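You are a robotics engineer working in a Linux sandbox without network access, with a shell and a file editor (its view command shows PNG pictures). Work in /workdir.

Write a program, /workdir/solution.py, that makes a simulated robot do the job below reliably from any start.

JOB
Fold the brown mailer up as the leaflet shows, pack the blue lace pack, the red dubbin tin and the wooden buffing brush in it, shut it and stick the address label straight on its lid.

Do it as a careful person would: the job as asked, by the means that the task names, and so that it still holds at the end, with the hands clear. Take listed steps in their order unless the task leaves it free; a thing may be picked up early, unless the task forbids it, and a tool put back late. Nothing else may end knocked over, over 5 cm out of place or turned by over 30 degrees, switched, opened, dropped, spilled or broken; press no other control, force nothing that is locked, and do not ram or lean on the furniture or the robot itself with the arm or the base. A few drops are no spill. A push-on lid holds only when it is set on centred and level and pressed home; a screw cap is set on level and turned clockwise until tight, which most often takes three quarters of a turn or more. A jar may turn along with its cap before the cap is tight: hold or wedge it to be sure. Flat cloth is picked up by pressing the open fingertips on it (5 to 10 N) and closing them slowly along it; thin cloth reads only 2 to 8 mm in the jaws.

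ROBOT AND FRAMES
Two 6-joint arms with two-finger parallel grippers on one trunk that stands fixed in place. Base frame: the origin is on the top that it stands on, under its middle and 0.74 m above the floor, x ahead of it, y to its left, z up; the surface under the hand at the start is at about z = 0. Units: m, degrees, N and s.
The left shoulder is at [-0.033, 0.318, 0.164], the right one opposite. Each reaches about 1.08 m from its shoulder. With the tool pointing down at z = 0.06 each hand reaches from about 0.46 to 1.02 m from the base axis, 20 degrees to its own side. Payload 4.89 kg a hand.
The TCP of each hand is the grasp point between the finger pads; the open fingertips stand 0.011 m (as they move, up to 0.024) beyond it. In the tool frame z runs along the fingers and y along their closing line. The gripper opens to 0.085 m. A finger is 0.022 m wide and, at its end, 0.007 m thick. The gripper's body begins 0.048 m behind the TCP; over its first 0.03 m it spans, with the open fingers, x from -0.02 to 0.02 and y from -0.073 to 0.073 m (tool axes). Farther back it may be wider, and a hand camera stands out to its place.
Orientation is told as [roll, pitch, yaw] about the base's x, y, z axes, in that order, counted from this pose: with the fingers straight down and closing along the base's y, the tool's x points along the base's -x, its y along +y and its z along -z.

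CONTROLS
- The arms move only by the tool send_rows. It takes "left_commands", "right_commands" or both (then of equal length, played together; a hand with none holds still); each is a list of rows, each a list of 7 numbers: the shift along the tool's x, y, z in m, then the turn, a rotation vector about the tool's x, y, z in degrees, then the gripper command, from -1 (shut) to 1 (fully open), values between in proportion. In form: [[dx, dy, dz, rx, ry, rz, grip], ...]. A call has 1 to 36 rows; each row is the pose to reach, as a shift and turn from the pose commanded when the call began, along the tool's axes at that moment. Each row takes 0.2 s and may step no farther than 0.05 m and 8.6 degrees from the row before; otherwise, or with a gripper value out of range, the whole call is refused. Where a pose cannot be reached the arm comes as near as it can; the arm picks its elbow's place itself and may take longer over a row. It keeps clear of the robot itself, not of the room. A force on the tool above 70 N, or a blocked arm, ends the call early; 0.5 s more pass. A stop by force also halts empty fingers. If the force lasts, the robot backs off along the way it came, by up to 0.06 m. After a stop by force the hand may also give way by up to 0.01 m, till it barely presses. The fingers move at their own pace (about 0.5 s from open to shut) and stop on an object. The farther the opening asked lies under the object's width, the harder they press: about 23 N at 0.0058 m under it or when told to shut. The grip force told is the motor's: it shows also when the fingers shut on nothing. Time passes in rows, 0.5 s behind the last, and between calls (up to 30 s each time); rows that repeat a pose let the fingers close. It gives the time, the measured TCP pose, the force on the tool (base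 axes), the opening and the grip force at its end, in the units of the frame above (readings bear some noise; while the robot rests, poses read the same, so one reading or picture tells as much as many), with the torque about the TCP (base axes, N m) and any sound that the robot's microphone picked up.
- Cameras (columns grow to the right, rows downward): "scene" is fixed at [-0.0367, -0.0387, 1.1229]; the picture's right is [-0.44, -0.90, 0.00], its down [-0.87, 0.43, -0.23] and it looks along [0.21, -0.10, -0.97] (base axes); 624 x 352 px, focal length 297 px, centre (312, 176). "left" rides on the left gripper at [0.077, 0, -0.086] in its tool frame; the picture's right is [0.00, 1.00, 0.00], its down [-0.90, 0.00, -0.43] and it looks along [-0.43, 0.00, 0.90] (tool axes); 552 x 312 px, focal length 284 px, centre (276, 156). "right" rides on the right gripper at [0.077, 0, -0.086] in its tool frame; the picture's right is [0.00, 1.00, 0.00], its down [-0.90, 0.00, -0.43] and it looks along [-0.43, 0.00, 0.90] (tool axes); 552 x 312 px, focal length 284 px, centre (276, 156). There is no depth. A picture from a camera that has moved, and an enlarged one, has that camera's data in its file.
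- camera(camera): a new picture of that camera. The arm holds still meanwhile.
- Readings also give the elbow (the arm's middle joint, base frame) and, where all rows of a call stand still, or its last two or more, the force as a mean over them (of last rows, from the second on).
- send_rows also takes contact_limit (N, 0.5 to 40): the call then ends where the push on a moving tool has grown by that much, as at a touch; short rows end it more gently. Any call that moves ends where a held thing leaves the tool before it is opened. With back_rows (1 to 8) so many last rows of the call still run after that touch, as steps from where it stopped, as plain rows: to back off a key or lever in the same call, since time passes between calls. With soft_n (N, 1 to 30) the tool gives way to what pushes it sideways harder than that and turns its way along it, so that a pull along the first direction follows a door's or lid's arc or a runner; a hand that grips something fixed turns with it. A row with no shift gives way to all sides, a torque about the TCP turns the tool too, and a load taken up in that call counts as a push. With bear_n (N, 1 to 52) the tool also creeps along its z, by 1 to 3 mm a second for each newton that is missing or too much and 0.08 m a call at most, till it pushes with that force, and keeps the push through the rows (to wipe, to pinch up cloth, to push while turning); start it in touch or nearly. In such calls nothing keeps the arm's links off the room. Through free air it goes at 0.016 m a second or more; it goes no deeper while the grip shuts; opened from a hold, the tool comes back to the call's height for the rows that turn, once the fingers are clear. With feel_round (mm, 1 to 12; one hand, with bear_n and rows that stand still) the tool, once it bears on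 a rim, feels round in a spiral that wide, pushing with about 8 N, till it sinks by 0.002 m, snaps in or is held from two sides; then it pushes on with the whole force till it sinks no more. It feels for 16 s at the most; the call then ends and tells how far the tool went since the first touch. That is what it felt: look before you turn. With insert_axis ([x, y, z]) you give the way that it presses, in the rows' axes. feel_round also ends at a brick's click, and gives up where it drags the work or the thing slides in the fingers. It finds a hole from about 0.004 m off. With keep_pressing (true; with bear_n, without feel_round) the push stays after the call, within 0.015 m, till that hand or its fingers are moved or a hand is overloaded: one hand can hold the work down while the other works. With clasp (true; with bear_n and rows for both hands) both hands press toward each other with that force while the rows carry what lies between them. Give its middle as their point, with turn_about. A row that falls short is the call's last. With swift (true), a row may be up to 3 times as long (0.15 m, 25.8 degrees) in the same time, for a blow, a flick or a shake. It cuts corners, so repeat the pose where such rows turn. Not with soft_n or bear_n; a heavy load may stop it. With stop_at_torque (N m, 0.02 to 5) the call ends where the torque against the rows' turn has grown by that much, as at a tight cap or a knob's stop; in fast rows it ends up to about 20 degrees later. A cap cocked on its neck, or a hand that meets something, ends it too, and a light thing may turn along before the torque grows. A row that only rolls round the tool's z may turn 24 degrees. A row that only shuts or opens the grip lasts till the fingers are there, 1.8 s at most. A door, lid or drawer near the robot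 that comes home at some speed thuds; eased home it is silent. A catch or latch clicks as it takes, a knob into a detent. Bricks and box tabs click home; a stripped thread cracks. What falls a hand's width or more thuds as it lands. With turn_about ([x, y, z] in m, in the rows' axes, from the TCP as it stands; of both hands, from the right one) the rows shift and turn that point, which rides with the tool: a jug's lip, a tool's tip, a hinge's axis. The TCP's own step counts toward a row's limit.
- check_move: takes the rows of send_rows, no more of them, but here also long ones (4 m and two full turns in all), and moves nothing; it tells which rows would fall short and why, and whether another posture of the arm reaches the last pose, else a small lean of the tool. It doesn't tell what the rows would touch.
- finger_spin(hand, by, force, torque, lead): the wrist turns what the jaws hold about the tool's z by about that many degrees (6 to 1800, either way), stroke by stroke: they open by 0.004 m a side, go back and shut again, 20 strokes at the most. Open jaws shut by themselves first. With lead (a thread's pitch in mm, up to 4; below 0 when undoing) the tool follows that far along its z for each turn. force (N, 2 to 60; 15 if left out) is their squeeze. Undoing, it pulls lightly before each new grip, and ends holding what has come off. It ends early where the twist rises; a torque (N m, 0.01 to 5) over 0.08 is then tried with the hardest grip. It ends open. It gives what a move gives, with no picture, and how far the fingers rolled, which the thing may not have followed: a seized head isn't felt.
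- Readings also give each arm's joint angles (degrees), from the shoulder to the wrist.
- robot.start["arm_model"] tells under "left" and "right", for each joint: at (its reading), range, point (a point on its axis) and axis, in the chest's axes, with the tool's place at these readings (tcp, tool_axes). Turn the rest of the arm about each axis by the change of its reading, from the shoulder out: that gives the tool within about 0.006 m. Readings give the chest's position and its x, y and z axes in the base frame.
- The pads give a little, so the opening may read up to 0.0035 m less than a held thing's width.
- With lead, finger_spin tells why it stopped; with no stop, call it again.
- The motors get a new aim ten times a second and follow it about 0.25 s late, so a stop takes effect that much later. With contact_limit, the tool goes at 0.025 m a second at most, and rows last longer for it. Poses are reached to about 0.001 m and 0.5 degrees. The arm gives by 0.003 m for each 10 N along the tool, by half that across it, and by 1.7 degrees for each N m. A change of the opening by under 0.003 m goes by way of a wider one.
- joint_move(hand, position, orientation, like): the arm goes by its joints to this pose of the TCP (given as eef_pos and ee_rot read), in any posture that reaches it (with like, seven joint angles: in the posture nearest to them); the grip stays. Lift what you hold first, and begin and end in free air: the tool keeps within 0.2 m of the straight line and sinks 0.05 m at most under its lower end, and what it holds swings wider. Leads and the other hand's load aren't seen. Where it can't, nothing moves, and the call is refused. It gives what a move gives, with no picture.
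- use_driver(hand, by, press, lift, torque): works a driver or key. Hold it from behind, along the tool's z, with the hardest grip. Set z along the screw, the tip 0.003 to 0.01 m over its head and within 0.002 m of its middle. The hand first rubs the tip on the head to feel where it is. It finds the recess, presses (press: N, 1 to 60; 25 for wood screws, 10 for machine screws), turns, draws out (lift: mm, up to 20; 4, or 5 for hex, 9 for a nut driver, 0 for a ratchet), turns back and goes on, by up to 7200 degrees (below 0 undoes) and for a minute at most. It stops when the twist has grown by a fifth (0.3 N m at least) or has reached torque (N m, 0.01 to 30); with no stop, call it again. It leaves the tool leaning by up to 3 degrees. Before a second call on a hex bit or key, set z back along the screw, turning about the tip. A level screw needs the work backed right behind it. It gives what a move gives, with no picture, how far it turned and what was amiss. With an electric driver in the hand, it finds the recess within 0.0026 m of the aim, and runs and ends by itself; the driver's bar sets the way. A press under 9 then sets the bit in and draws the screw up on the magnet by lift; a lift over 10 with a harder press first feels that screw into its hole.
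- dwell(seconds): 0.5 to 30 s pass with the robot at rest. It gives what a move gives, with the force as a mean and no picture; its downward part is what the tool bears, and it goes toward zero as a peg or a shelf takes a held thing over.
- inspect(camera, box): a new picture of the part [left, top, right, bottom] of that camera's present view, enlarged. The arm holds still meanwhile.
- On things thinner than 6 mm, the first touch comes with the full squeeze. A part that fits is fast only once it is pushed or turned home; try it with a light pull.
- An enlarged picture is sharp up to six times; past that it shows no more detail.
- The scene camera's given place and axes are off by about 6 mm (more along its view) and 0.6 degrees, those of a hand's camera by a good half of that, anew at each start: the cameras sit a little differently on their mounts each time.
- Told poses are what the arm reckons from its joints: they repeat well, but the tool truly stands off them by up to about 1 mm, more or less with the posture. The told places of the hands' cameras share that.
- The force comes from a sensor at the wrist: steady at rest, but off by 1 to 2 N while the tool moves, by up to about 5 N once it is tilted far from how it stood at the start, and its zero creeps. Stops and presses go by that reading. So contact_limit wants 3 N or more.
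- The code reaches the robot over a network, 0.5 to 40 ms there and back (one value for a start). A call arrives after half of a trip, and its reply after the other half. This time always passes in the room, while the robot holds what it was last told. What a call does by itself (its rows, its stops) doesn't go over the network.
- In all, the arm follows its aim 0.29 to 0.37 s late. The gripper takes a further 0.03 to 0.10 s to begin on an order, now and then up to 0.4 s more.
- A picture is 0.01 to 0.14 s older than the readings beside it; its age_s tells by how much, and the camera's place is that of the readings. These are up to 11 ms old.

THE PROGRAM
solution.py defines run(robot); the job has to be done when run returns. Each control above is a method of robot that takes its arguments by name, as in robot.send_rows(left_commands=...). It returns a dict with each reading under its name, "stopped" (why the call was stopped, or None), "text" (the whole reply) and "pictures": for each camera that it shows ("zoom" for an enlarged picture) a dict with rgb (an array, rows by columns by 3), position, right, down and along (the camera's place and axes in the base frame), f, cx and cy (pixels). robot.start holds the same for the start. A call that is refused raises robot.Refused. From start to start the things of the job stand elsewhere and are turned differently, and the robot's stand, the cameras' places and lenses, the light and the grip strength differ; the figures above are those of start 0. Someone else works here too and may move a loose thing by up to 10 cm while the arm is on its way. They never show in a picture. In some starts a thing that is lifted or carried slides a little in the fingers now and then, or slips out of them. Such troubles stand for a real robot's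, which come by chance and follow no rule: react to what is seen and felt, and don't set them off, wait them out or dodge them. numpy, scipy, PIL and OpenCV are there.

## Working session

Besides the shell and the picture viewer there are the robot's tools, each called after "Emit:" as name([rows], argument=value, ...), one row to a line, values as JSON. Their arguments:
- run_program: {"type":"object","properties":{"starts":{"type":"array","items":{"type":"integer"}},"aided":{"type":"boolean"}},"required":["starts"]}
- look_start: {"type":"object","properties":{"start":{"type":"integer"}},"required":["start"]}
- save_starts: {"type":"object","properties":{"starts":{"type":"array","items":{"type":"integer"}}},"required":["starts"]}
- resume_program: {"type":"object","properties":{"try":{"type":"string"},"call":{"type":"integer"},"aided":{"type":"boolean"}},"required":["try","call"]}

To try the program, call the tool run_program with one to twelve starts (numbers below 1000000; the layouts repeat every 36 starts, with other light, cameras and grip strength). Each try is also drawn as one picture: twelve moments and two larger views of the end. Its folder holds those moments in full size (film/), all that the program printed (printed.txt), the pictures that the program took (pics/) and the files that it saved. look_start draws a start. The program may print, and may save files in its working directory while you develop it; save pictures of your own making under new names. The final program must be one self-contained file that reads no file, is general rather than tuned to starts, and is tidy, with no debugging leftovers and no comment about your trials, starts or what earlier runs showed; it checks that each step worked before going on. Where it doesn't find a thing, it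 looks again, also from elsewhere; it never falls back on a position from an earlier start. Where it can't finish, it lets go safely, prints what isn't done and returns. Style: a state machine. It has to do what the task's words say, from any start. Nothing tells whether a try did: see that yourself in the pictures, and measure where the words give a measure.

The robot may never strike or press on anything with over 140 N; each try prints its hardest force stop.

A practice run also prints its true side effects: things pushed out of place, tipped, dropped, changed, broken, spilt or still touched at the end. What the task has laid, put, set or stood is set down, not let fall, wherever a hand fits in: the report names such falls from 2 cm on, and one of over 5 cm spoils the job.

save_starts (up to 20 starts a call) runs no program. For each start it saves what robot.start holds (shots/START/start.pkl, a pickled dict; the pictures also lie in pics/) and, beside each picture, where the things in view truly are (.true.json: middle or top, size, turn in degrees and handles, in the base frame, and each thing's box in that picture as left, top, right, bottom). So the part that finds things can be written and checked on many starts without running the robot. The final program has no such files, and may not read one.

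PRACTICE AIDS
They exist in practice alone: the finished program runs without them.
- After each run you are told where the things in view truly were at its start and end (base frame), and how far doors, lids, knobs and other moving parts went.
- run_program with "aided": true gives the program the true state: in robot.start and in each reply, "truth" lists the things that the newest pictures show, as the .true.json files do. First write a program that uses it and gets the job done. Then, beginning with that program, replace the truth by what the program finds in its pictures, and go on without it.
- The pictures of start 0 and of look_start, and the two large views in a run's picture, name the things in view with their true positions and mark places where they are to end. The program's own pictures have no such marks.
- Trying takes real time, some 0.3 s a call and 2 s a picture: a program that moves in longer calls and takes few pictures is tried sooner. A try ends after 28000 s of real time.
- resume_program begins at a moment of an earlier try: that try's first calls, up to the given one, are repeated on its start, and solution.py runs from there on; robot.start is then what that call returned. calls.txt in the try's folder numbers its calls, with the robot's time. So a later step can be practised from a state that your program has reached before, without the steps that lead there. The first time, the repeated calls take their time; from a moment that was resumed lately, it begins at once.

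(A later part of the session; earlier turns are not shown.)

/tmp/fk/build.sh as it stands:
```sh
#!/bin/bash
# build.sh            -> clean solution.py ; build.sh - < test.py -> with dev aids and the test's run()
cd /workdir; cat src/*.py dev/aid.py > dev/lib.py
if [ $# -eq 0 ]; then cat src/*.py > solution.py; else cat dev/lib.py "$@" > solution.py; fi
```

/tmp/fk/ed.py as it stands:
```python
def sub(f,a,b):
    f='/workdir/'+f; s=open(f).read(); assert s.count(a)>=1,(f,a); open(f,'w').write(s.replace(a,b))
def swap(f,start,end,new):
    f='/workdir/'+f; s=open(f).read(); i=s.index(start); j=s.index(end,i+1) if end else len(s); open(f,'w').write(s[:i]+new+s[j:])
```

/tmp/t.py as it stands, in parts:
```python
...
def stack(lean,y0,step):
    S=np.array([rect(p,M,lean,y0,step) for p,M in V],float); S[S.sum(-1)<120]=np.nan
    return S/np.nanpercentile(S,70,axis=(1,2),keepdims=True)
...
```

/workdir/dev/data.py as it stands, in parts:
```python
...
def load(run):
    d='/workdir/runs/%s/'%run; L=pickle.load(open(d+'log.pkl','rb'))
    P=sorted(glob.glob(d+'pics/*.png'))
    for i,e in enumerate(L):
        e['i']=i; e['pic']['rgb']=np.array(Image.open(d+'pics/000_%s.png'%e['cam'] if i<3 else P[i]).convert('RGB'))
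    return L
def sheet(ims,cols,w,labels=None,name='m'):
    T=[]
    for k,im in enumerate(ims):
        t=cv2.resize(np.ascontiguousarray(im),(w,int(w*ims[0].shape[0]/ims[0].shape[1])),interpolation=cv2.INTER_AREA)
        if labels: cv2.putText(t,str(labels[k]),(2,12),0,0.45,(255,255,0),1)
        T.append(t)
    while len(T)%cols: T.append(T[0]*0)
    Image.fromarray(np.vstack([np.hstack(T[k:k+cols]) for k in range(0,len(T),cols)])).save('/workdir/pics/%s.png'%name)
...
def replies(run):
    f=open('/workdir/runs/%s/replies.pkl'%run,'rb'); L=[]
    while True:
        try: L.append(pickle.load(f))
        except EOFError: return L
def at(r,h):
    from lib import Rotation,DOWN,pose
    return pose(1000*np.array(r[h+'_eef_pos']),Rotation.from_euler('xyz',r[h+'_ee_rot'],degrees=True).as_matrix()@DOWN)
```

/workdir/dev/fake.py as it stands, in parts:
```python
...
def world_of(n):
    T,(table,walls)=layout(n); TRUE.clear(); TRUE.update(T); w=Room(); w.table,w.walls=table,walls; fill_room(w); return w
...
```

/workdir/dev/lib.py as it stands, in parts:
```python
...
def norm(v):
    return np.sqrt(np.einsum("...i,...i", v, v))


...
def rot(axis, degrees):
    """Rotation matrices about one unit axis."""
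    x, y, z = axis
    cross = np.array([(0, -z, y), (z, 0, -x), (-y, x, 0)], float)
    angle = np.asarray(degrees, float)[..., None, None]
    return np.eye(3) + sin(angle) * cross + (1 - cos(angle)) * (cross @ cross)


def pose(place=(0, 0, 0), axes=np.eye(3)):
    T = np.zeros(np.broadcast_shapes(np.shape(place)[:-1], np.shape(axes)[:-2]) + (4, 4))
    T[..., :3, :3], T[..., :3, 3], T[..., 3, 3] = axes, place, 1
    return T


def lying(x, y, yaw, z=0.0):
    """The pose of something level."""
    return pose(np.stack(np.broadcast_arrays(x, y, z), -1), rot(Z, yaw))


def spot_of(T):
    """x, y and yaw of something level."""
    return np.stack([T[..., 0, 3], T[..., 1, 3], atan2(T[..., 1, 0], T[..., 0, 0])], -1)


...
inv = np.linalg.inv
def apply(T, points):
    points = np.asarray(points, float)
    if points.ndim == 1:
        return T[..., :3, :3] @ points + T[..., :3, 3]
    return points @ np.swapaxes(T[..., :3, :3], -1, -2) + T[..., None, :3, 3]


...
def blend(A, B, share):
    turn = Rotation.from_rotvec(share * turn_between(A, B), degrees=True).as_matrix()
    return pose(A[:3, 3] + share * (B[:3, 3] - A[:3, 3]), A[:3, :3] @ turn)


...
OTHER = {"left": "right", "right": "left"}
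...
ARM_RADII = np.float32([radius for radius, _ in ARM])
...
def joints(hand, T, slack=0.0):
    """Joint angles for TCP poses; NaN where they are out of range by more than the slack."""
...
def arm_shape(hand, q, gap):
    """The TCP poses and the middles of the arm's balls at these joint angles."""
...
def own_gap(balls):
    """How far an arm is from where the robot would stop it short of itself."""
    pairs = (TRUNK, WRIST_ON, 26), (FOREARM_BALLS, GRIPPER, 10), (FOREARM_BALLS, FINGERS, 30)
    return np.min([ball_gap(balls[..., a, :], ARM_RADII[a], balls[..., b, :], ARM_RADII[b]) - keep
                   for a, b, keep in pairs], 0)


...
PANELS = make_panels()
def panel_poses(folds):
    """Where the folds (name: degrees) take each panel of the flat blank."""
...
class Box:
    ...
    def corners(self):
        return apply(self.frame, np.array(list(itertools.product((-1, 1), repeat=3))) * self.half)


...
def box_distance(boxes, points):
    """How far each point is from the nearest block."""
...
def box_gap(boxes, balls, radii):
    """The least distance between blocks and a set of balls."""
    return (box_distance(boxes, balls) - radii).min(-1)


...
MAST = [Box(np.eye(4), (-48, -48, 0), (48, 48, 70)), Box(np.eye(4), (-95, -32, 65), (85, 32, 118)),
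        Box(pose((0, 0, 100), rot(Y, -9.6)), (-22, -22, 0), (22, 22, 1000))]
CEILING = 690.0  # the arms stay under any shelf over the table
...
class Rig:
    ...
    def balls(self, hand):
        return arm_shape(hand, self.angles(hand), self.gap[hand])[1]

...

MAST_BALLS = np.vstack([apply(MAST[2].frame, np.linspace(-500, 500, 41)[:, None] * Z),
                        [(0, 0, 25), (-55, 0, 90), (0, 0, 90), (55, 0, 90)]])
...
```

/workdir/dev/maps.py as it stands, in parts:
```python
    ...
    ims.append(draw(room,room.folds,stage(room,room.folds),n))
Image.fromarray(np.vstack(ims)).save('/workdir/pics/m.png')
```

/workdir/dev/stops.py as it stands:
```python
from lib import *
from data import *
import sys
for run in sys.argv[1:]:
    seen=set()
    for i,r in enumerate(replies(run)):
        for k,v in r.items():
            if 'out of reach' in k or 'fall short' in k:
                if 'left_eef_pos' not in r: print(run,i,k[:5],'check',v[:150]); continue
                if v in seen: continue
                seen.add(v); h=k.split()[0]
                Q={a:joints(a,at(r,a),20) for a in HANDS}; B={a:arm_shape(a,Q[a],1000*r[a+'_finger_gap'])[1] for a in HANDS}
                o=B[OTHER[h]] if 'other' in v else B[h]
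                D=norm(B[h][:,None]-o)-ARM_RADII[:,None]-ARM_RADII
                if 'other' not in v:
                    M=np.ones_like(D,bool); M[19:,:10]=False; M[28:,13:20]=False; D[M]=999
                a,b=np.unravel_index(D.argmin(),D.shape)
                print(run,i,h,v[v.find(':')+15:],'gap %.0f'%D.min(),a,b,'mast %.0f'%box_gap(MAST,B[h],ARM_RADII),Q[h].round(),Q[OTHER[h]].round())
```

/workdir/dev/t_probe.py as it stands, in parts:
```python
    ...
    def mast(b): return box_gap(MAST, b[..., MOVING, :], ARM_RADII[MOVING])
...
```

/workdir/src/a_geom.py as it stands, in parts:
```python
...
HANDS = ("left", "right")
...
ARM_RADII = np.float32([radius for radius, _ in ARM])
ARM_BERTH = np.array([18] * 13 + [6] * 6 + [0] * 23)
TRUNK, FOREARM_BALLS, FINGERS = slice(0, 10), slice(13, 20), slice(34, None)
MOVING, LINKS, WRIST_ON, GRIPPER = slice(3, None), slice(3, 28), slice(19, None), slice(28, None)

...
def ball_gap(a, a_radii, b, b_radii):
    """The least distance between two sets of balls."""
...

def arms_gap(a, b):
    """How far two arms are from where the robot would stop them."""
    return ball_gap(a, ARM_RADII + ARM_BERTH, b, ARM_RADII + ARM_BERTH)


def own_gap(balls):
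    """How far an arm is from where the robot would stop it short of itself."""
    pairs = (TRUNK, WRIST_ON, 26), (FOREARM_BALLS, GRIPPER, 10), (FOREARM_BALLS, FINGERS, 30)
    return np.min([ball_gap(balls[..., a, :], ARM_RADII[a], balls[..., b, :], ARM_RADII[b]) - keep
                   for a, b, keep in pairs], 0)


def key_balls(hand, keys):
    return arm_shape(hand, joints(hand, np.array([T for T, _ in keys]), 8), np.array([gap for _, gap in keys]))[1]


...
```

```bash
cd /workdir/dev; cat > pr.py <<'EOF'
import pickle
def loadp(n):
    f=open('/workdir/runs/082_start%d/probe.pkl'%n,'rb'); L=[]
    while True:
        try: L.append(pickle.load(f))
        except EOFError: return L
EOF
python -c "
from pr import *
for n in (1,3):
    L=loadp(n); print(len(L), sum('refused' in e['r'].get('text','') for e in L))
    for e in L[20:23]: print(e['r']['text'][:700].replace('the arm would meet','~'))
"
```

```text
199 6
left hand would fall short: row 14, 15, 16, 17, 18, 19, 20, 21, 22, 23, 24, 25, 26, 27, 28, 29, 30, 31, 32, 33, 34 (row 14: joint 6 at its end (1 is at the shoulder); short by 0.035 m and 99.0 degrees; another posture of the arm reaches the last pose)
left hand would fall short: row 10, 11, 12, 13, 14, 15, 16, 17, 18, 19, 20, 21, 22, 23, 24, 25, 26, 27, 28, 29, 30, 31, 32, 33, 34 (row 10: joint 6 at its end (1 is at the shoulder); short by 0.012 m and 65.0 degrees; another posture of the arm reaches the last pose)
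left hand would fall short: row 15, 17, 19, 23 (row 15: ~ the other arm; short by 0.028 m and 0.0 degrees; another posture of the arm reaches the last pose)
500 59
refused row 29 goes too far
right hand would fall short: row 8, 9, 10, 11, 12, 13, 14, 15, 16, 17, 18, 19, 20, 21, 22, 23, 24, 25, 26, 27, 28, 29, 30, 31, 32, 33, 34 (row 8: joint 3 at its end (1 is at the shoulder); short by 0.064 m and 228.0 degrees; another posture of the arm reaches the last pose)
right hand would fall short: row 15, 16, 17, 18, 19, 20, 27, 29 (row 15: joint 3 at its end (1 is at the shoulder); short by 0.059 m and 0.0 degrees; another posture of the arm reaches the last pose)
```

```bash
cd /workdir/dev; cat >> pr.py <<'EOF'
from lib import *
def samples(ns):
    B,F=[],[]
    for n in ns:
        for e in loadp(n):
            t=e['r']['text']; h=e['h']; o=OTHER[h]; P=e['P']
            if 'refused' in t: continue
            m=re.search(r'short: row ([\d, ]+) \(row \d+: (.*?); short by ([\d.]+) m and ([\d.]+)',t)
            bad=[int(x) for x in m[1].split(',')] if m else []
            ob=arm_shape(o,joints(o,e['other'],20),e['gaps'][o])[1]
            def bl(T): 
                b=arm_shape(h,joints(h,T,20),e['gaps'][h])[1]; return b
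            s=np.float32([1,1 if h=='right' else -1,1])
            for r in range(15,35,2):
                if r-1 in bad: break
                A,E=P[r-2],P[r-1]
                if r not in bad: F+=[(bl(blend(A,E,u))*s,ob*s,e['gaps'][h],e['gaps'][o]) for u in (.5,.75,1)]
                elif r==bad[0] and 'meet' in m[2]: B.append((bl(blend(A,E,1-float(m[3])/.11))*s,ob*s,e['gaps'][h],e['gaps'][o],m[2][19:],float(m[3]),bl(blend(A,E,1.1-float(m[3])/.11))*s))
    return B,[f for f in F if np.isfinite(f[0]).all()]
EOF
python -c "
from pr import *
import collections
B,F=samples((1,2)); print(len(B),len(F),sorted(set(b[5] for b in B)))
G=np.array([0]*3+[1]*2+[2]*5+[3]*3+[4]*6+[5]*3+[6]*2+[7]*3+[8]*4+[9]*3+[10]*8); N='base sh upper elbow fore w1 w2 w3 body cam fing'.split()
def pair(b,o):
    D=norm(b[:,None]-o)-ARM_RADII[:,None]-ARM_RADII; i,j=np.unravel_index(D.argmin(),D.shape); return tuple(sorted((G[i],G[j]))),D.min()
S=collections.defaultdict(list); R=collections.defaultdict(list)
for b in B:
    if 'other' in b[4]: k,d=pair(*b[:2]); S[k].append(round(d))
for f in F: k,d=pair(*f[:2]); R[k].append(round(d))
for k in sorted(set(S)|set(R)): print(N[k[0]],N[k[1]],'stop',sorted(S[k]),'free',sorted(R[k])[:3])
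"
```

```text
234 2603 [0.003, 0.005, 0.006, 0.008, 0.009, 0.011, 0.012, 0.014, 0.015, 0.018, 0.02, 0.021, 0.023, 0.024, 0.026, 0.027, 0.028, 0.029, 0.031, 0.032, 0.034, 0.035, 0.036, 0.037, 0.038, 0.04, 0.041, 0.043, 0.044, 0.046, 0.047, 0.049, 0.05, 0.052, 0.053, 0.054, 0.055, 0.057, 0.058, 0.06, 0.061, 0.063, 0.064, 0.066, 0.067, 0.069, 0.072, 0.073, 0.075, 0.076, 0.078, 0.08, 0.081, 0.082, 0.083, 0.084, 0.085, 0.087, 0.089, 0.09, 0.092, 0.096, 0.099, 0.102, 0.108]
base fing stop [-5, -3, -1, 2, 4, 4, 6, 7, 13] free [7, 10, 11]
sh fing stop [15] free []
upper w2 stop [] free [49]
upper w3 stop [48] free [23, 37, 41]
upper cam stop [36] free []
upper fing stop [4, 35] free []
elbow fore stop [16] free []
elbow w2 stop [18, 25, 36, 36, 37, 48] free []
elbow w3 stop [7, 15, 20, 23, 28, 35, 35, 41, 42, 42, 43, 54] free [44, 45, 49]
elbow body stop [26] free [42]
elbow cam stop [4, 15, 20] free []
elbow fing stop [6, 8, 11, 15, 16, 17, 23, 23, 25, 33, 34] free [10, 21, 22]
fore w2 stop [13, 26, 35] free []
fore w3 stop [8, 21] free [2, 4, 10]
fore cam stop [-7] free [31, 33, 35]
fore fing stop [-11, -6, -3, -1, 1, 3, 3, 3, 6, 11, 12, 13, 16, 19, 22] free [-2, 2, 2]
w1 w2 stop [42] free []
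w1 w3 stop [0, 6, 11, 12, 15, 15] free [17, 41, 62]
w1 body stop [14, 19] free []
w1 cam stop [4, 9, 12, 12, 15] free [27, 28, 35]
w1 fing stop [0, 6, 6, 7, 9, 9, 13, 14, 15, 16, 16, 18, 18, 21, 22, 25, 26, 26, 28, 28, 29, 29] free [4, 15, 17]
w2 w2 stop [1] free []
w2 w3 stop [-4, -3, -2, 1, 1, 4, 4, 5, 5, 7, 14, 15, 19, 23] free [4, 10, 12]
w2 body stop [-3, -3, 2, 13, 16] free [8, 15, 17]
w2 cam stop [-8, -7, -7, -5, -5, -3, -2, -2, 1, 2, 3, 4, 8, 15] free [-3, 2, 7]
w2 fing stop [-8, -5, -5, -5, -1, 0, 1, 2, 3, 4, 4, 5, 7, 9, 11, 15] free [-1, -1, 0]
w3 w3 stop [-5, -3, -3, -2, -1, 0, 0, 3, 4, 6] free [-1, 1, 4]
w3 body stop [-2, 4] free [-4, 5, 6]
w3 cam stop [-8, -6, -5, -3, 0, 0, 0, 1, 1, 2, 5, 5, 7, 11] free [-8, -4, 4]
w3 fing stop [-9, -8, -8, -7, -7, -6, -5, -4, -4, -4, -4, -3, -3, -3, -2, -1, -1, 1, 1, 1, 1, 1, 1, 2, 2, 2, 2, 2, 3, 3, 4, 5, 5, 6, 7, 16] free [-8, 0, 1]
body body stop [] free [15, 36]
body cam stop [-27, -15, -8, -5, -2] free [-34, -33, -29]
body fing stop [-25, -14, -12, -7, -1] free [-39, -38, -37]
cam cam stop [] free [-38, -29, -24]
cam fing stop [] free [-37, -35, -35]
fing fing stop [-16] free [-37, -34, -30]
```

```bash
cd /workdir/dev; cat > pr2.py <<'EOF'
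from pr import *
import matplotlib; matplotlib.use('Agg'); import matplotlib.pyplot as plt
B,F=samples((1,2))
def unit(v): return v/norm(v)
def fr(b):
    f=unit(b[18]-b[13]); a=unit(b[10]-b[12]); n=np.cross(a,f); n*=np.sign(n@np.cross(a,Z) if 0 else 1); e=b[12]-15*a
    hand=np.sign(b[0,1]); return e,np.array([f,a,-hand*n])
P=[]
for b,o,_,_,why,_,_ in B:
    if 'other' not in why: continue
    D=norm(b[:,None]-o)-ARM_RADII[:,None]-ARM_RADII; i,j=np.unravel_index(D.argmin(),D.shape)
    for mv,(u,v,i,j) in enumerate(((o,b,j,i),(b,o,i,j))):
        if 10<=i<22 and j>=22:
            e,A=fr(u); p=v[j]+ARM_RADII[j]*unit(u[i]-v[j]); P.append((*(A@(p-e)),mv,j>=31,D.min())); U=(u-e)@A.T
P=np.array(P); fig,ax=plt.subplots(1,3,figsize=(17,5),width_ratios=(2,1,1))
for a,(x,y),m in zip(ax,((0,1),(2,1),(2,1)),(P[:,0]>-999,P[:,0]<200,P[:,0]>200)):
    for k in range(10,22): a.add_patch(plt.Circle(U[k,[x,y]],ARM_RADII[k],fill=False,color='0.7'))
    for mv,mk in ((0,'o'),(1,'x')):
        s=m&(P[:,3]==mv); a.scatter(P[s,x],P[s,y],c=np.where(P[s,4]==1,'r','b'),marker=mk)
    a.set_aspect('equal'); a.grid()
plt.tight_layout(); plt.savefig('/workdir/pics/m.png',dpi=70)
EOF
python pr2.py
```

```text
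Traceback (most recent call last):
  File "/workdir/dev/pr2.py", line 2, in <module>
    import matplotlib; matplotlib.use('Agg'); import matplotlib.pyplot as plt
    ^^^^^^^^^^^^^^^^^
ModuleNotFoundError: No module named 'matplotlib'
```

View /workdir/pics/m.png

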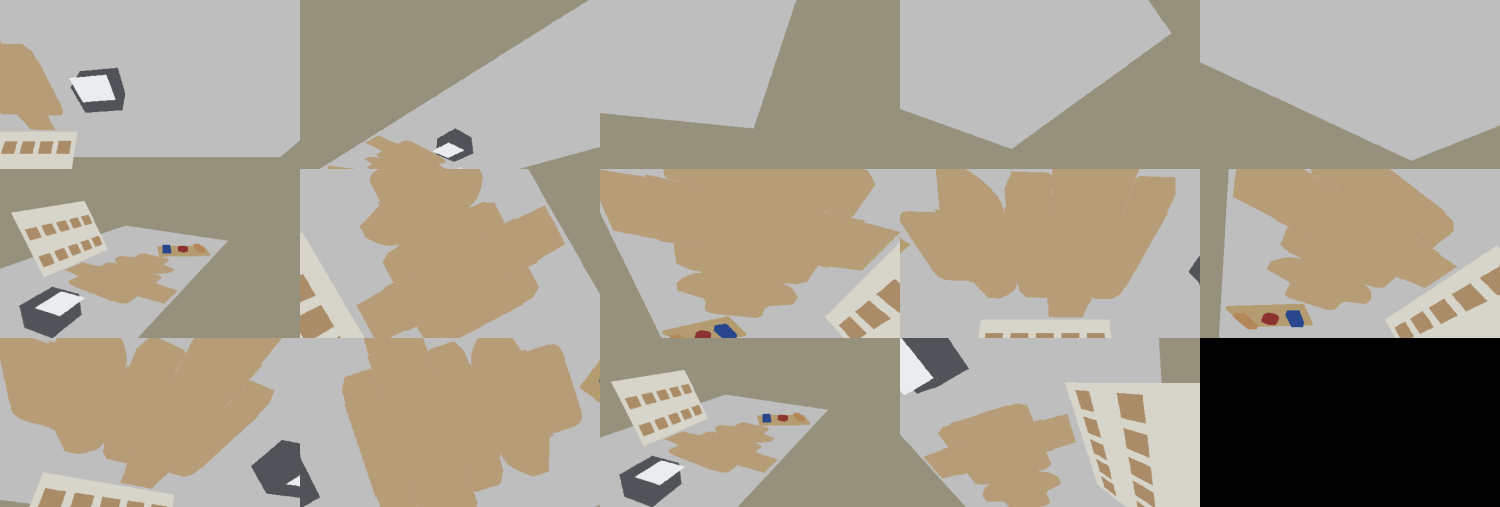

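```bash
cd /workdir/dev; python - <<'EOF'
s=open('pr2.py').read().replace("import matplotlib; matplotlib.use('Agg'); import matplotlib.pyplot as plt\n","")
s=s[:s.index("P=np.array(P)")]+'''P=np.array(P); im=np.full((420,1300,3),255,np.uint8)
for x0,(x,y),m in zip((130,830,1130),((0,1),(2,1),(2,1)),(P[:,0]>-999,P[:,0]<200,P[:,0]>200)):
    px=lambda p:(int(x0+p[x]),int(290-p[y]))
    for k in range(10,22): cv2.circle(im,px(U[k]),int(ARM_RADII[k]),(170,170,170))
    for p in P[m]: cv2.circle(im,px(p),3,(0,0,255) if p[4] else (255,0,0),-1 if p[3] else 1)
cv2.imwrite('/workdir/pics/m.png',im)
'''
open('pr2.py','w').write(s)
EOF
python pr2.py
```

```text
(no output)
```

View /workdir/pics/m.png

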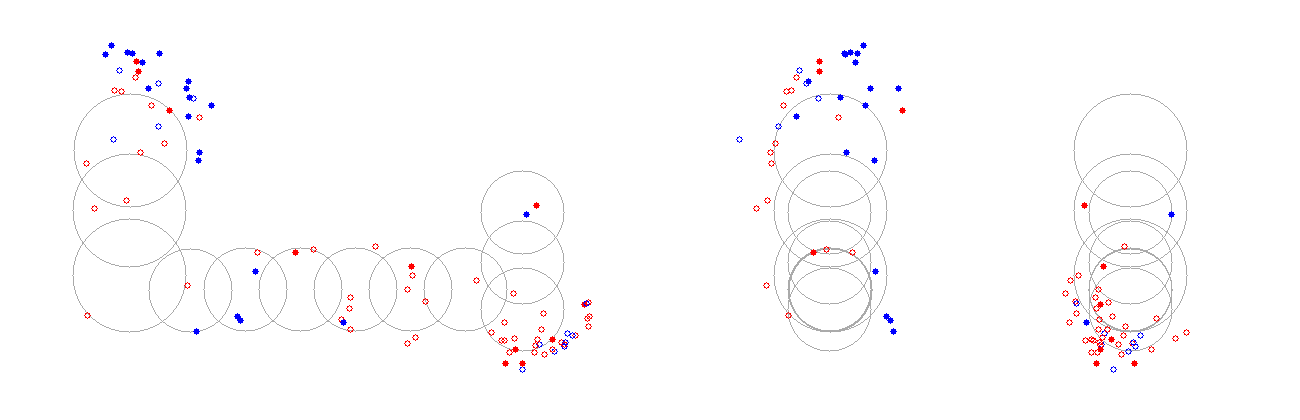

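```bash
cd /workdir/dev; cat > pr3.py <<'EOF'
from pr import *
B,F=samples((1,2,3))
u=lambda v:v/norm(v)[...,None]
names='rbase rsh dsh rup rel0 del0 rel1 rel2 del2 rfore rw0 dw0 rw1 rw2 ra0 da0 ra1 rt0 dt0 rt1 rt2 rbody rcam rfing'.split()
def model(p,b):
    k=dict(zip(names,p)); b=np.float64(b).copy(); R=np.float64(ARM_RADII).copy(); a=u(b[:,10]-b[:,12]); ah=u(b[:,23]-b[:,22]); z=u(b[:,30]-b[:,24])
    for i,n,ax in ((4,'dsh',a),(10,'del0',a),(12,'del2',a),(19,'dw0',a),(22,'da0',ah),(24,'dt0',z)): b[:,i]+=k[n]*ax
    for s,n in ((slice(0,3),'rbase'),(slice(3,5),'rsh'),(slice(5,10),'rup'),(10,'rel0'),(11,'rel1'),(12,'rel2'),(slice(13,19),'rfore'),(19,'rw0'),(20,'rw1'),(21,'rw2'),(22,'ra0'),(23,'ra1'),(24,'rt0'),(25,'rt1'),(slice(26,28),'rt2'),(slice(28,31),'rbody'),(slice(31,34),'rcam'),(slice(34,None),'rfing')): R[s]+=k[n]
    return b,R
def other(p,b,o):
    (b,R),(o,_)=model(p,b),model(p,o); D=norm(b[:,:,None]-o[:,None])-R[:,None]-R; D[:,28:,28:]=999; return D.min((1,2))
O=[np.array([b[k] for b in B if 'other' in b[4]]) for k in (0,1)]; Fr=[np.array([f[k] for f in F]) for k in (0,1)]
z=np.zeros(len(names)); m=other(z,*Fr)<70; Fn=[f[m] for f in Fr]
s=least_squares(lambda p:np.concatenate([other(p,*O),np.minimum(other(p,*Fn),0),p/8]),z,loss='soft_l1',f_scale=4,diff_step=None)
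print(dict(zip(names,s.x.round().astype(int).tolist()))); print(np.percentile(other(s.x,*O),(0,5,25,50,75,95,99,100)), np.sort(other(s.x,*Fn))[:8])
bb=np.array([b[0] for b in B if 'body' in b[4]]); b,R=model(s.x,bb)
def own(b):
    D=norm(b[:,:,None]-b[:,None])-R[:,None]-R; M=np.ones(D.shape[1:],bool); M[17:,:8]=False; M[19:,:10]=False; M[27:,10:20]=False; D[:,M]=999; return D
D=own(b); md=box_distance(MAST,b)-R
import collections; S=collections.defaultdict(list)
G=np.array([0]*3+[1]*2+[2]*5+[3]*3+[4]*6+[5]*3+[6]*2+[7]*3+[8]*4+[9]*3+[10]*8); N='base sh upper elbow fore w1 w2 w3 body cam fing'.split(); MP=[]
for k in range(len(b)):
    i,j=np.unravel_index(D[k].argmin(),D[k].shape)
    if D[k].min()<md[k,3:].min(): S[N[G[i]],N[G[j]]].append(round(D[k].min()))
    else: i=3+md[k,3:].argmin(); S['mast',N[G[i]]].append('%.0f@%.0f'%(md[k,i],b[k,i,2]))
for k in S: print(k,str(sorted(S[k])).replace("'",''))
f=model(s.x,Fr[0])[0]; print('free own',np.sort(own(f).min((1,2)))[:12],'mast',np.sort((box_distance(MAST,f)-R)[:,3:].min(1))[:12])
EOF
python pr3.py
```

```text
{'rbase': 4, 'rsh': 21, 'dsh': -5, 'rup': 22, 'rel0': 9, 'del0': 28, 'rel1': 25, 'rel2': 26, 'del2': 3, 'rfore': 3, 'rw0': 28, 'dw0': 21, 'rw1': 0, 'rw2': 2, 'ra0': 1, 'da0': -14, 'ra1': 1, 'rt0': -1, 'dt0': -6, 'rt1': 0, 'rt2': -14, 'rbody': 5, 'rcam': -3, 'rfing': -2}
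[-17.  -10.6  -3.5   0.6   4.7  12.1  18.1  23.5] [-12.  -11.3 -10.8 -10.3  -9.7  -9.2  -8.4  -5.6]
('mast', 'elbow') [13@431, 50@478, 59@454, 62@422, 62@476, 72@397]
('w1', 'base') [2, 3, 4, 7]
('fing', 'base') [3, 7, 13]
('w2', 'upper') [0, 1, 5]
('mast', 'w1') [-9@322, 17@688, 18@729, 23@683]
('cam', 'sh') [-7, 0, 4]
('fing', 'sh') [-10, -7, -6, -1, 0, 6, 7, 7, 9, 14]
('mast', 'fing') [-10@331, -1@272, 10@498, 12@747, 13@444, 17@970, 19@862, 20@898, 29@853, 3@658, 6@549]
('mast', 'w3') [-6@857, 0@887, 4@512]
('mast', 'cam') [-4@296, 1@352, 1@880]
('cam', 'w1') [-21, -5]
('fing', 'upper') [-20]
('fing', 'fore') [-4, -1, 1, 86]
('body', 'w1') [-8, 7]
('mast', 'fore') [23@429, 36@555]
('cam', 'upper') [11]
('cam', 'fore') [-13, -5]
free own [-67.1 -63.1 -56.5 -55.9 -55.  -49.4 -47.6 -44.5 -43.2 -42.5 -42.4 -41.9] mast [-34.5 -22.5 -18.4 -18.4 -17.5 -17.  -15.3 -14.5 -13.8 -13.7 -12.8 -12.5]
```

```bash
cd /workdir/dev; cat >> pr3.py <<'EOF'
I=inv(pose((0,0,100),rot(Y,-9.6)))
for k in range(len(b)):
    i=3+md[k,3:].argmin()
    if md[k,i]<D[k].min() and md[k,i]>15: print(i,round(md[k,i]),'ball in mast frame',apply(I,b[k,i]).round(),[ (j,int(md[k,j])) for j in (3+np.argsort(md[k,3:])[1:3]).tolist()],'own',round(D[k].min()))
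fm=(box_distance(MAST,f)-R)
for lo,hi in ((5,10),(10,11),(11,13),(13,19),(19,20)):
    print(lo,[ (int(fm[k,lo:hi].min()),apply(I,f[k,lo+fm[k,lo:hi].argmin()]).round().astype(int).tolist()) for k in np.argsort(fm[:,lo:hi].min(1))[:12:2]])
EOF
python pr3.py | tail -n +19
```

```text
('cam', 'fore') [-13, -5]
free own [-67.1 -63.1 -56.5 -55.9 -55.  -49.4 -47.6 -44.5 -43.2 -42.5 -42.4 -41.9] mast [-34.5 -22.5 -18.4 -18.4 -17.5 -17.  -15.3 -14.5 -13.8 -13.7 -12.8 -12.5]
10 72 ball in mast frame [160. -27. 274.] [(9, 75), (8, 79)] own 117
10 59 ball in mast frame [140. -64. 335.] [(9, 80), (8, 93)] own 114
10 62 ball in mast frame [135. -83. 359.] [(9, 88), (8, 102)] own 115
10 62 ball in mast frame [148. -42. 302.] [(9, 73), (8, 82)] own 115
10 50 ball in mast frame [120. -84. 363.] [(22, 70), (9, 81)] own 112
19 23 ball in mast frame [-113.  -42.  610.] [(18, 43), (17, 67)] own 45
35 17 ball in mast frame [ 59. -22. 872.] [(30, 17), (39, 18)] own 78
38 20 ball in mast frame [ 42.  56. 802.] [(29, 23), (28, 27)] own 84
40 19 ball in mast frame [ 55. -18. 764.] [(35, 19), (36, 20)] own 70
17 36 ball in mast frame [-97. -51. 478.] [(16, 44), (18, 58)] own 90
38 29 ball in mast frame [ 59.  53. 754.] [(29, 48), (30, 50)] own 104
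19 18 ball in mast frame [-104.  -54.  656.] [(18, 47), (20, 71)] own 51
19 17 ball in mast frame [-104.  -51.  614.] [(18, 45), (20, 70)] own 40
17 23 ball in mast frame [-89. -34. 349.] [(16, 24), (18, 48)] own 111
5 [(-18, [128, -44, 39]), (9, [63, -95, 251]), (27, [118, -55, 149]), (30, [110, -78, 216]), (35, [119, -73, 202]), (35, [127, -55, 147])]
10 [(-34, [53, -28, 292]), (-8, [48, -73, 354]), (-1, [76, -58, 336]), (9, [84, -65, 345]), (10, [91, -56, 333]), (11, [124, 36, 71])]
11 [(16, [69, -108, 355]), (36, [135, -55, 278]), (39, [206, -9, 25]), (57, [68, -153, 395]), (64, [-52, -166, 372]), (68, [156, -91, 322])]
13 [(15, [-71, -58, 458]), (24, [-80, -61, 428]), (27, [-88, -52, 324]), (32, [-78, -75, 325]), (33, [-90, -61, 356]), (35, [-74, -84, 298])]
19 [(-8, [36, -82, 442]), (-4, [24, -88, 756]), (-3, [9, -89, 758]), (4, [-13, -97, 294]), (5, [39, -96, 759]), (6, [-79, -74, 612])]
```

```bash
cd /workdir/dev; cat > pr4.py <<'EOF'
from pr import *
S=[];Fq=[]
for n in (1,2,3):
    for e in loadp(n):
        t=e['r']['text']; h=e['h']; P=e['P']
        if 'refused' in t: continue
        m=re.search(r'short: row ([\d, ]+) \(row \d+: (.*?); short by ([\d.]+) m and ([\d.]+)',t)
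        bad=[int(x) for x in m[1].split(',')] if m else [35]
        for r in range(2,bad[0]): Fq.append(joints(h,np.array([blend(P[r-2],P[r-1],u) for u in (.2,.4,.6,.8,1)]),20))
        r=bad[0]
        if m and 'body' in m[2] and r>1:
            A,E=P[r-2],P[r-1]; q=joints(h,blend(A,E,max(0,1-1000*float(m[3])/norm(E[:3,3]-A[:3,3]))),20); b=arm_shape('right',q,85.)[1]
            if own_gap(b)>25 and box_gap(MAST,b[13:],ARM_RADII[13:])>55: S.append((*q,box_gap(MAST,b,ARM_RADII)))
Fq=np.vstack(Fq); Fq=Fq[np.isfinite(Fq).all(1)]; S=np.array(S)
im=np.full((600,900,3),255,np.uint8); px=lambda q:(int((q[0]-40)*7),int((80-q[1])*6))
for q in Fq: cv2.circle(im,px(q),1,(0,160,0))
for q in list(S)+[(80,38),(83,37)]: cv2.circle(im,px(q),4,(0,0,255),-1)
for a in range(40,170,20): cv2.putText(im,str(a),px((a,-17)),0,.5,0)
for a in range(0,80,20): cv2.putText(im,str(a),px((40,a)),0,.5,0)
g=np.array([(a,b,90,90,90,0) for a in np.arange(40,170,.5) for b in np.arange(-20,80,.5)]); d=box_gap(MAST,arm_shape('right',g,85.)[1][:,3:13],ARM_RADII[3:13])
for q in g[(np.abs(d)<1.5)|(np.abs(d-50)<1.5)]: cv2.circle(im,px(q),1,(255,0,0))
cv2.imwrite('/workdir/pics/m.png',im); print(len(S))
EOF
python pr4.py
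```

```text
8
```

View /workdir/pics/m.png

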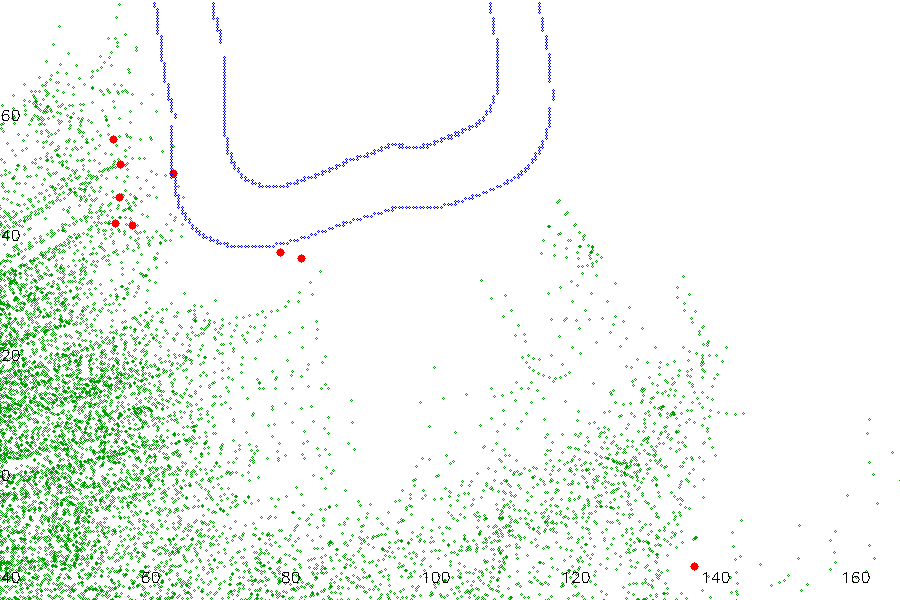

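```bash
cd /workdir/dev; pkill -f fake.py; tail -5 /tmp/survey1.txt | cut -c1-300; PYTHONPATH=. python - <<'EOF'
from ed import *
f='src/a_geom.py'
swap(f,"ARM_BERTH =","MOVING, LINKS",'''WARY_RADII = ARM_RADII + np.repeat(np.float32([10, 24, 38, 26, 8, 24, 8, 4, 0]), (3, 7, 1, 2, 6, 1, 1, 5, 16))
TRUNK, FOREARM_BALLS = slice(0, 10), slice(13, 20)
''')
swap(f,"def arms_gap","def key_balls",'''def arms_gap(a, b):
    """How far two arms are from where the robot would stop them; it keeps more berth than they need."""
    return ball_gap(a, WARY_RADII, b, WARY_RADII)


def own_gap(balls):
    """How far an arm is from where the robot would stop it short of itself or of the camera's mast."""
    gaps = [ball_gap(balls[..., a, :], WARY_RADII[a], balls[..., b, :], WARY_RADII[b])
            for a, b in ((TRUNK, WRIST_ON), (FOREARM_BALLS, GRIPPER))]
    x, y, z = np.moveaxis(balls[..., 5:20, :], -1, 0)
    return np.min([*gaps, (np.hypot(x + 0.17 * (z - 100), y) - WARY_RADII[5:20] - 54).min(-1)], 0)


''')
sub('dev/pr.py',"if r-1 in bad: break","if bad and r>bad[0]: break")
EOF
./build.sh; python -c "
from pr import *
B,F=samples((1,2,3)); p=lambda v:np.percentile(v,(0,10,50,80,90,97,100)).round()
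def ag(b,o):
    D=norm(b[:,None]-o)-WARY_RADII[:,None]-WARY_RADII; D[28:,28:]=999; return D.min()
og=lambda b:min(own_gap(b),box_gap(MAST,b,ARM_RADII))
print(p([ag(*b[:2]) for b in B if 'other' in b[4]]),np.sort([ag(*f[:2]) for f in F])[:6])
print(np.sort([og(b[0]) for b in B if 'body' in b[4]]).round(),np.sort([og(f[0]) for f in F])[:6])
for q in ([80,38,88,126,90,106],[83,37,89,127,90,83],[97,-13,159,154,93,-108]): print(own_gap(arm_shape('right',np.array(q,float),50.)[1]))
from data import *
for n in (1,3,4,8,9,22):
    R=[r for r in replies('081_start%d'%n) if 'left_eef_pos' in r]
    b={a:arm_shape(a,joints(a,np.array([at(r,a) for r in R]),20),np.array([1000*r[a+'_finger_gap'] for r in R]))[1] for a in HANDS}
    print(n,np.sort(arms_gap(*b.values()))[:9:3].round(),[np.sort(own_gap(b[a]))[:9:3].round() for a in HANDS])
"
```

```text
31: r_246,304,110 r@303,324,110 FRl328 r>323,204,-10 LIl375 l>283,184,-58 BAl235 l>303,164,-46 SIr345 l>303,184,-118 SIl256 PIl230 PIl17 PIl11 r>303,204,-94 WIl0 r>343,184,50 WIl0 r>323,184,50 SHl0 l@310,199,40 PEr67 SMl0 sim 511 cpu 55
32: r_210,187,112 FRl258 r>230,127,-56 LIr24 BAl190 l>250,87,-56 SIr245 r>250,87,-128 SIl294 PIl325 PIl0 PIl0 r>250,87,-104 WIl0 r>270,87,-92 WIr43 SHl40 PEl91 SMl0 sim 487 cpu 40
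33: FRl194 r>280,108,-49 LIl24 r>260,88,-49 BAl190 SIr345 l>300,88,-121 SIl245 PIl213 PIl0 PIl0 WIl0 r>320,108,-85 WIr0 SHl40 PEl77 SMl0 sim 464 cpu 46
34: l_146,-326,-55 r@91,-294,-5 l@98,-142,55 FRl138 l>198,-82,-137 LIr224 r>238,-62,-125 BAr50 r>278,-2,-125 SIl245 r>398,-302,-89 SIr245 PIr224 PIr0 PIr0 WIr40?? r>358,-422,-89?? WIl0?? r>438,-522,-77?? SHr0?? FAIL there is no room for the hands plan/plan_step sim 461 cpu 277
35: r_82,159,-141 r@30,171,-121 r_0,156,-120 FRl191 l>200,116,-60 LIr32 BAl158 l>260,76,-48 SIr277 r>260,76,-132 SIl294 PIl230 PIl0 PIl0 WIl66 r>240,56,24 WIl0 r>220,56,24 SHr1 PEr65 SMl1 sim 498 cpu 63
[-35. -16.  -5.   1.   6.  12.  17.] [-18.6 -17.5 -16.9 -16.9 -16.5 -16.4]
[-45. -24. -23. -22. -22. -20. -19. -15. -15. -14. -13. -13. -12. -12. -12. -10.  -9.  -8.  -7.  -7.  -6.  -5.  -5.  -4.  -4.  -3.  -3.  -2.  -2.  -1.  -0.  -0.   0.   1.   1.   2.   2.   3.   3.
   4.   4.   5.   5.   6.   6.   6.   6.   6.   7.   9.  10.  11.  12.  15.  17.  18.  24.  28.  28.  34.  34.  39.  42.  80.] [-62.9 -62.9 -61.4 -55.8 -54.  -53.1]
-9.273331
-0.13421631
2.710968
1 [ 1.  3. 11.] [array([11., 21., 39.], dtype=float32), array([23., 25., 26.], dtype=float32)]
3 [1. 3. 5.] [array([ 1.,  9., 13.], dtype=float32), array([-43.,  -3.,  -0.], dtype=float32)]
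4 [-5.  5. 10.] [array([ 5., 17., 22.], dtype=float32), array([11., 15., 27.], dtype=float32)]
8 [14. 18. 21.] [array([11., 11., 12.], dtype=float32), array([-12., -11.,  -8.], dtype=float32)]
9 [ 1.  5. 12.] [array([ 7., 11., 12.], dtype=float32), array([-24.,   9.,  11.], dtype=float32)]
22 [-4.  6. 10.] [array([-27., -12.,   4.], dtype=float32), array([ 7.,  9., 25.], dtype=float32)]
```

```bash
cd /workdir/dev; python -c "
from pr import *
from data import *
B,F=samples((1,2,3)); A=[np.array([f[0] for f in F])]
for n in (0,1,2,3,4,8,9,18,22):
    R=[r for r in replies('081_start%d'%n) if 'left_eef_pos' in r]
    A+=[arm_shape('right',joints(a,np.array([at(r,a) for r in R]),20),np.array([1000*r[a+'_finger_gap'] for r in R]))[1] for a in HANDS]
A=np.vstack(A); A=A[np.isfinite(A).all((1,2))]; x,y,z=np.moveaxis(A,-1,0); x=x+.17*(z-100); d=np.hypot(x,y)-WARY_RADII
for lo,hi in ((5,10),(10,11),(11,13),(13,19),(19,20)):
    out=[]
    for k in np.argsort(d[:,lo:hi].min(1))[:15:3]: j=lo+d[k,lo:hi].argmin(); out.append('%d:%d (%d,%d,%d)'%(j,d[k,j],x[k,j],y[k,j],z[k,j]))
    print(out)
for a,b in ((TRUNK, WRIST_ON), (FOREARM_BALLS, GRIPPER)):
    D=norm(A[:,a,None]-A[:,None,b])-WARY_RADII[a,None]-WARY_RADII[b]
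    print([(int(D[k].min()),np.add(np.unravel_index(D[k].argmin(),D[k].shape),(a.start,b.start)).tolist()) for k in np.argsort(D.min((1,2)))[:24:3]])
"
```

```text
['9:36 (85,-72,320)', '9:66 (108,-91,356)', '9:68 (103,-100,371)', '9:70 (126,-73,318)', '9:74 (113,-99,368)']
['10:0 (28,-91,457)', '10:26 (77,-94,470)', '10:39 (126,-45,412)', '10:39 (110,-76,453)', '10:41 (116,-71,447)']
['11:49 (-17,-131,457)', '11:74 (33,-153,493)', '11:87 (74,-152,501)', '11:89 (87,-148,500)', '11:92 (134,-113,470)']
['16:22 (72,3,371)', '16:42 (86,32,364)', '16:46 (92,24,396)', '17:51 (98,24,366)', '17:58 (108,8,342)']
['19:21 (-61,-62,690)', '19:24 (-67,-60,399)', '19:29 (-58,-75,480)', '19:31 (-20,-95,266)', '19:35 (-54,-85,412)']
[(-38, [2, 19]), (0, [2, 19]), (0, [2, 19]), (1, [2, 19]), (6, [4, 31]), (8, [2, 19]), (9, [2, 19]), (10, [2, 19])]
[(-62, [16, 38]), (-55, [16, 35]), (-49, [15, 36]), (-46, [15, 36]), (-45, [16, 35]), (-42, [17, 33]), (-40, [19, 31]), (-38, [17, 34])]
```

```bash
cd /workdir/dev; python -c "
from pr import *
from data import *
B,F=samples((1,2,3)); S=[b[0] for b in B if 'body' in b[4]]
for n,i,a in ((0,146,'left'),(8,59,'right')): r=replies('081_start%d'%n)[i]; S.append(arm_shape('right',joints(a,at(r,a),20),1000*r[a+'_finger_gap'])[1])
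A=[np.array([f[0] for f in F])]
for n in (0,1,2,3,4,8,9,18,22):
    R=[r for r in replies('081_start%d'%n) if 'left_eef_pos' in r]
    A+=[arm_shape('right',joints(a,np.array([at(r,a) for r in R]),20),np.array([1000*r[a+'_finger_gap'] for r in R]))[1] for a in HANDS]
A=np.vstack(A); A=A[np.isfinite(A).all((1,2))]
def show(b):
    d=norm(b[:,None]-np.array([(60,420,z) for z in (0,30,60)])).min(1)-ARM_RADII; j=d.argmin(); return int(d[j]),int(j),(b[j]-(60,420,0)).round().astype(int).tolist()
print([show(b) for b in S if show(b)[0]<170]); print(sorted(show(b) for b in A)[:12])
for b in S:
    if show(b)[0]>=170 and ball_gap(b[TRUNK],WARY_RADII[TRUNK],b[WRIST_ON],WARY_RADII[WRIST_ON])>15:
        x,y,z=b.T; x=x+.17*(z-100); d=np.hypot(x,y)-ARM_RADII; j=d.argmin()
        if j<24 and d[j]<110: print('%d:%d (%d,%d,%d)'%(j,d[j],x[j],y[j],z[j]),end=' ')
"
```

```text
[(101, 41, [111, -20, 69]), (99, 37, [85, -71, 56]), (106, 37, [67, -97, 59]), (97, 37, [108, -18, 63]), (99, 37, [59, -89, 92]), (101, 34, [-6, -122, 43]), (95, 34, [4, -112, 92]), (104, 34, [-48, -111, 93])]
[(94, 34, [5, -111, 93]), (95, 34, [4, -112, 92]), (95, 34, [4, -112, 92]), (102, 35, [1, -121, 90]), (104, 34, [-48, -111, 93]), (114, 35, [2, -121, 123]), (119, 34, [-37, -132, 93]), (119, 34, [-37, -132, 93]), (121, 34, [-37, -132, 101]), (122, 35, [-57, -127, 101]), (123, 41, [112, -24, 133]), (125, 41, [116, 13, 132])]
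19:59 (-97,-29,682) 17:68 (-98,-51,554) 19:33 (-31,-68,322) 19:55 (-88,-41,729) 19:54 (-88,-39,687) 17:54 (-90,-33,428) 
```

```bash
cd /workdir/dev; PYTHONPATH=. python - <<'EOF'
from ed import *
f='src/a_geom.py'
sub(f,"np.float32([10, 24, 38, 26, 8, 24, 8, 4, 0]), (3, 7, 1, 2, 6, 1, 1, 5, 16)","np.float32([36, 10, 22, 36, 24, 8, 22, 8, 3, 0]), (1, 2, 7, 1, 2, 6, 1, 1, 5, 16)")
swap(f,"def own_gap","def key_balls",'''def own_gap(balls):
    """How far an arm is from where the robot would stop it short of itself."""
    return np.minimum(*(ball_gap(balls[..., a, :], WARY_RADII[a], balls[..., b, :], WARY_RADII[b])
                        for a, b in ((TRUNK, WRIST_ON), (FOREARM_BALLS, GRIPPER))))


''')
sub('src/d_plan.py',"(-22, -22, 0), (22, 22, 1000)","(-44, -22, 0), (22, 22, 1000)")
sub('src/g_eyes.py',"apply(MAST[2].frame, np.linspace(-500, 500, 41)[:, None] * Z)","np.linspace((0, 0, 100), (-167, 0, 1086), 41)")
EOF
./build.sh
cat > top.py <<'EOF'
"""top(room, [(spot, folds)], arms) -> image"""
from lib import *
def top(room,items=(),arms=(),title='',k=0.36,dots=()):
    im=np.full((int(1200*k),int(1700*k),3),255,np.uint8); px=lambda P:np.int32(np.stack([850-np.asarray(P)[...,1],760-np.asarray(P)[...,0]],-1)*k)
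    cv2.rectangle(im,*map(tuple,px(room.table).tolist()),(225,225,225),-1)
    for s in (1,-1): cv2.circle(im,px((60,420*s)).tolist(),int(75*k),(120,120,120),-1); cv2.circle(im,px((60,420*s)).tolist(),int(225*k),(180,180,180))
    for b in MAST[:2]+list(room.blocks.values()): cv2.polylines(im,[cv2.convexHull(px(b.corners()))],True,(0,0,0))
    for spot,folds,c in items:
        for n,T in panel_poses(folds).items(): cv2.polylines(im,[px(apply(lying(*spot)@T,PANELS[n][2]))],True,c)
    for b,c in arms:
        for p,r in zip(b,ARM_RADII): cv2.circle(im,px(p).tolist(),int(r*k),c)
    for p in dots: cv2.circle(im,px(p).tolist(),1,(255,0,0))
    cv2.putText(im,title,(4,16),0,.55,(0,0,0)); return im
def save(ims,cols):
    from data import sheet; sheet(ims,cols,ims[0].shape[1])
EOF
python -c "
from top import *
import fake
save([top(w,[(spot_of(w.mailer),{},(160,100,0))],title=str(n),k=.28) for n in (5,21,24,26,30,6,13,19,34) for w in [fake.world_of(n)]],3)"
```

```text
(no output)
```

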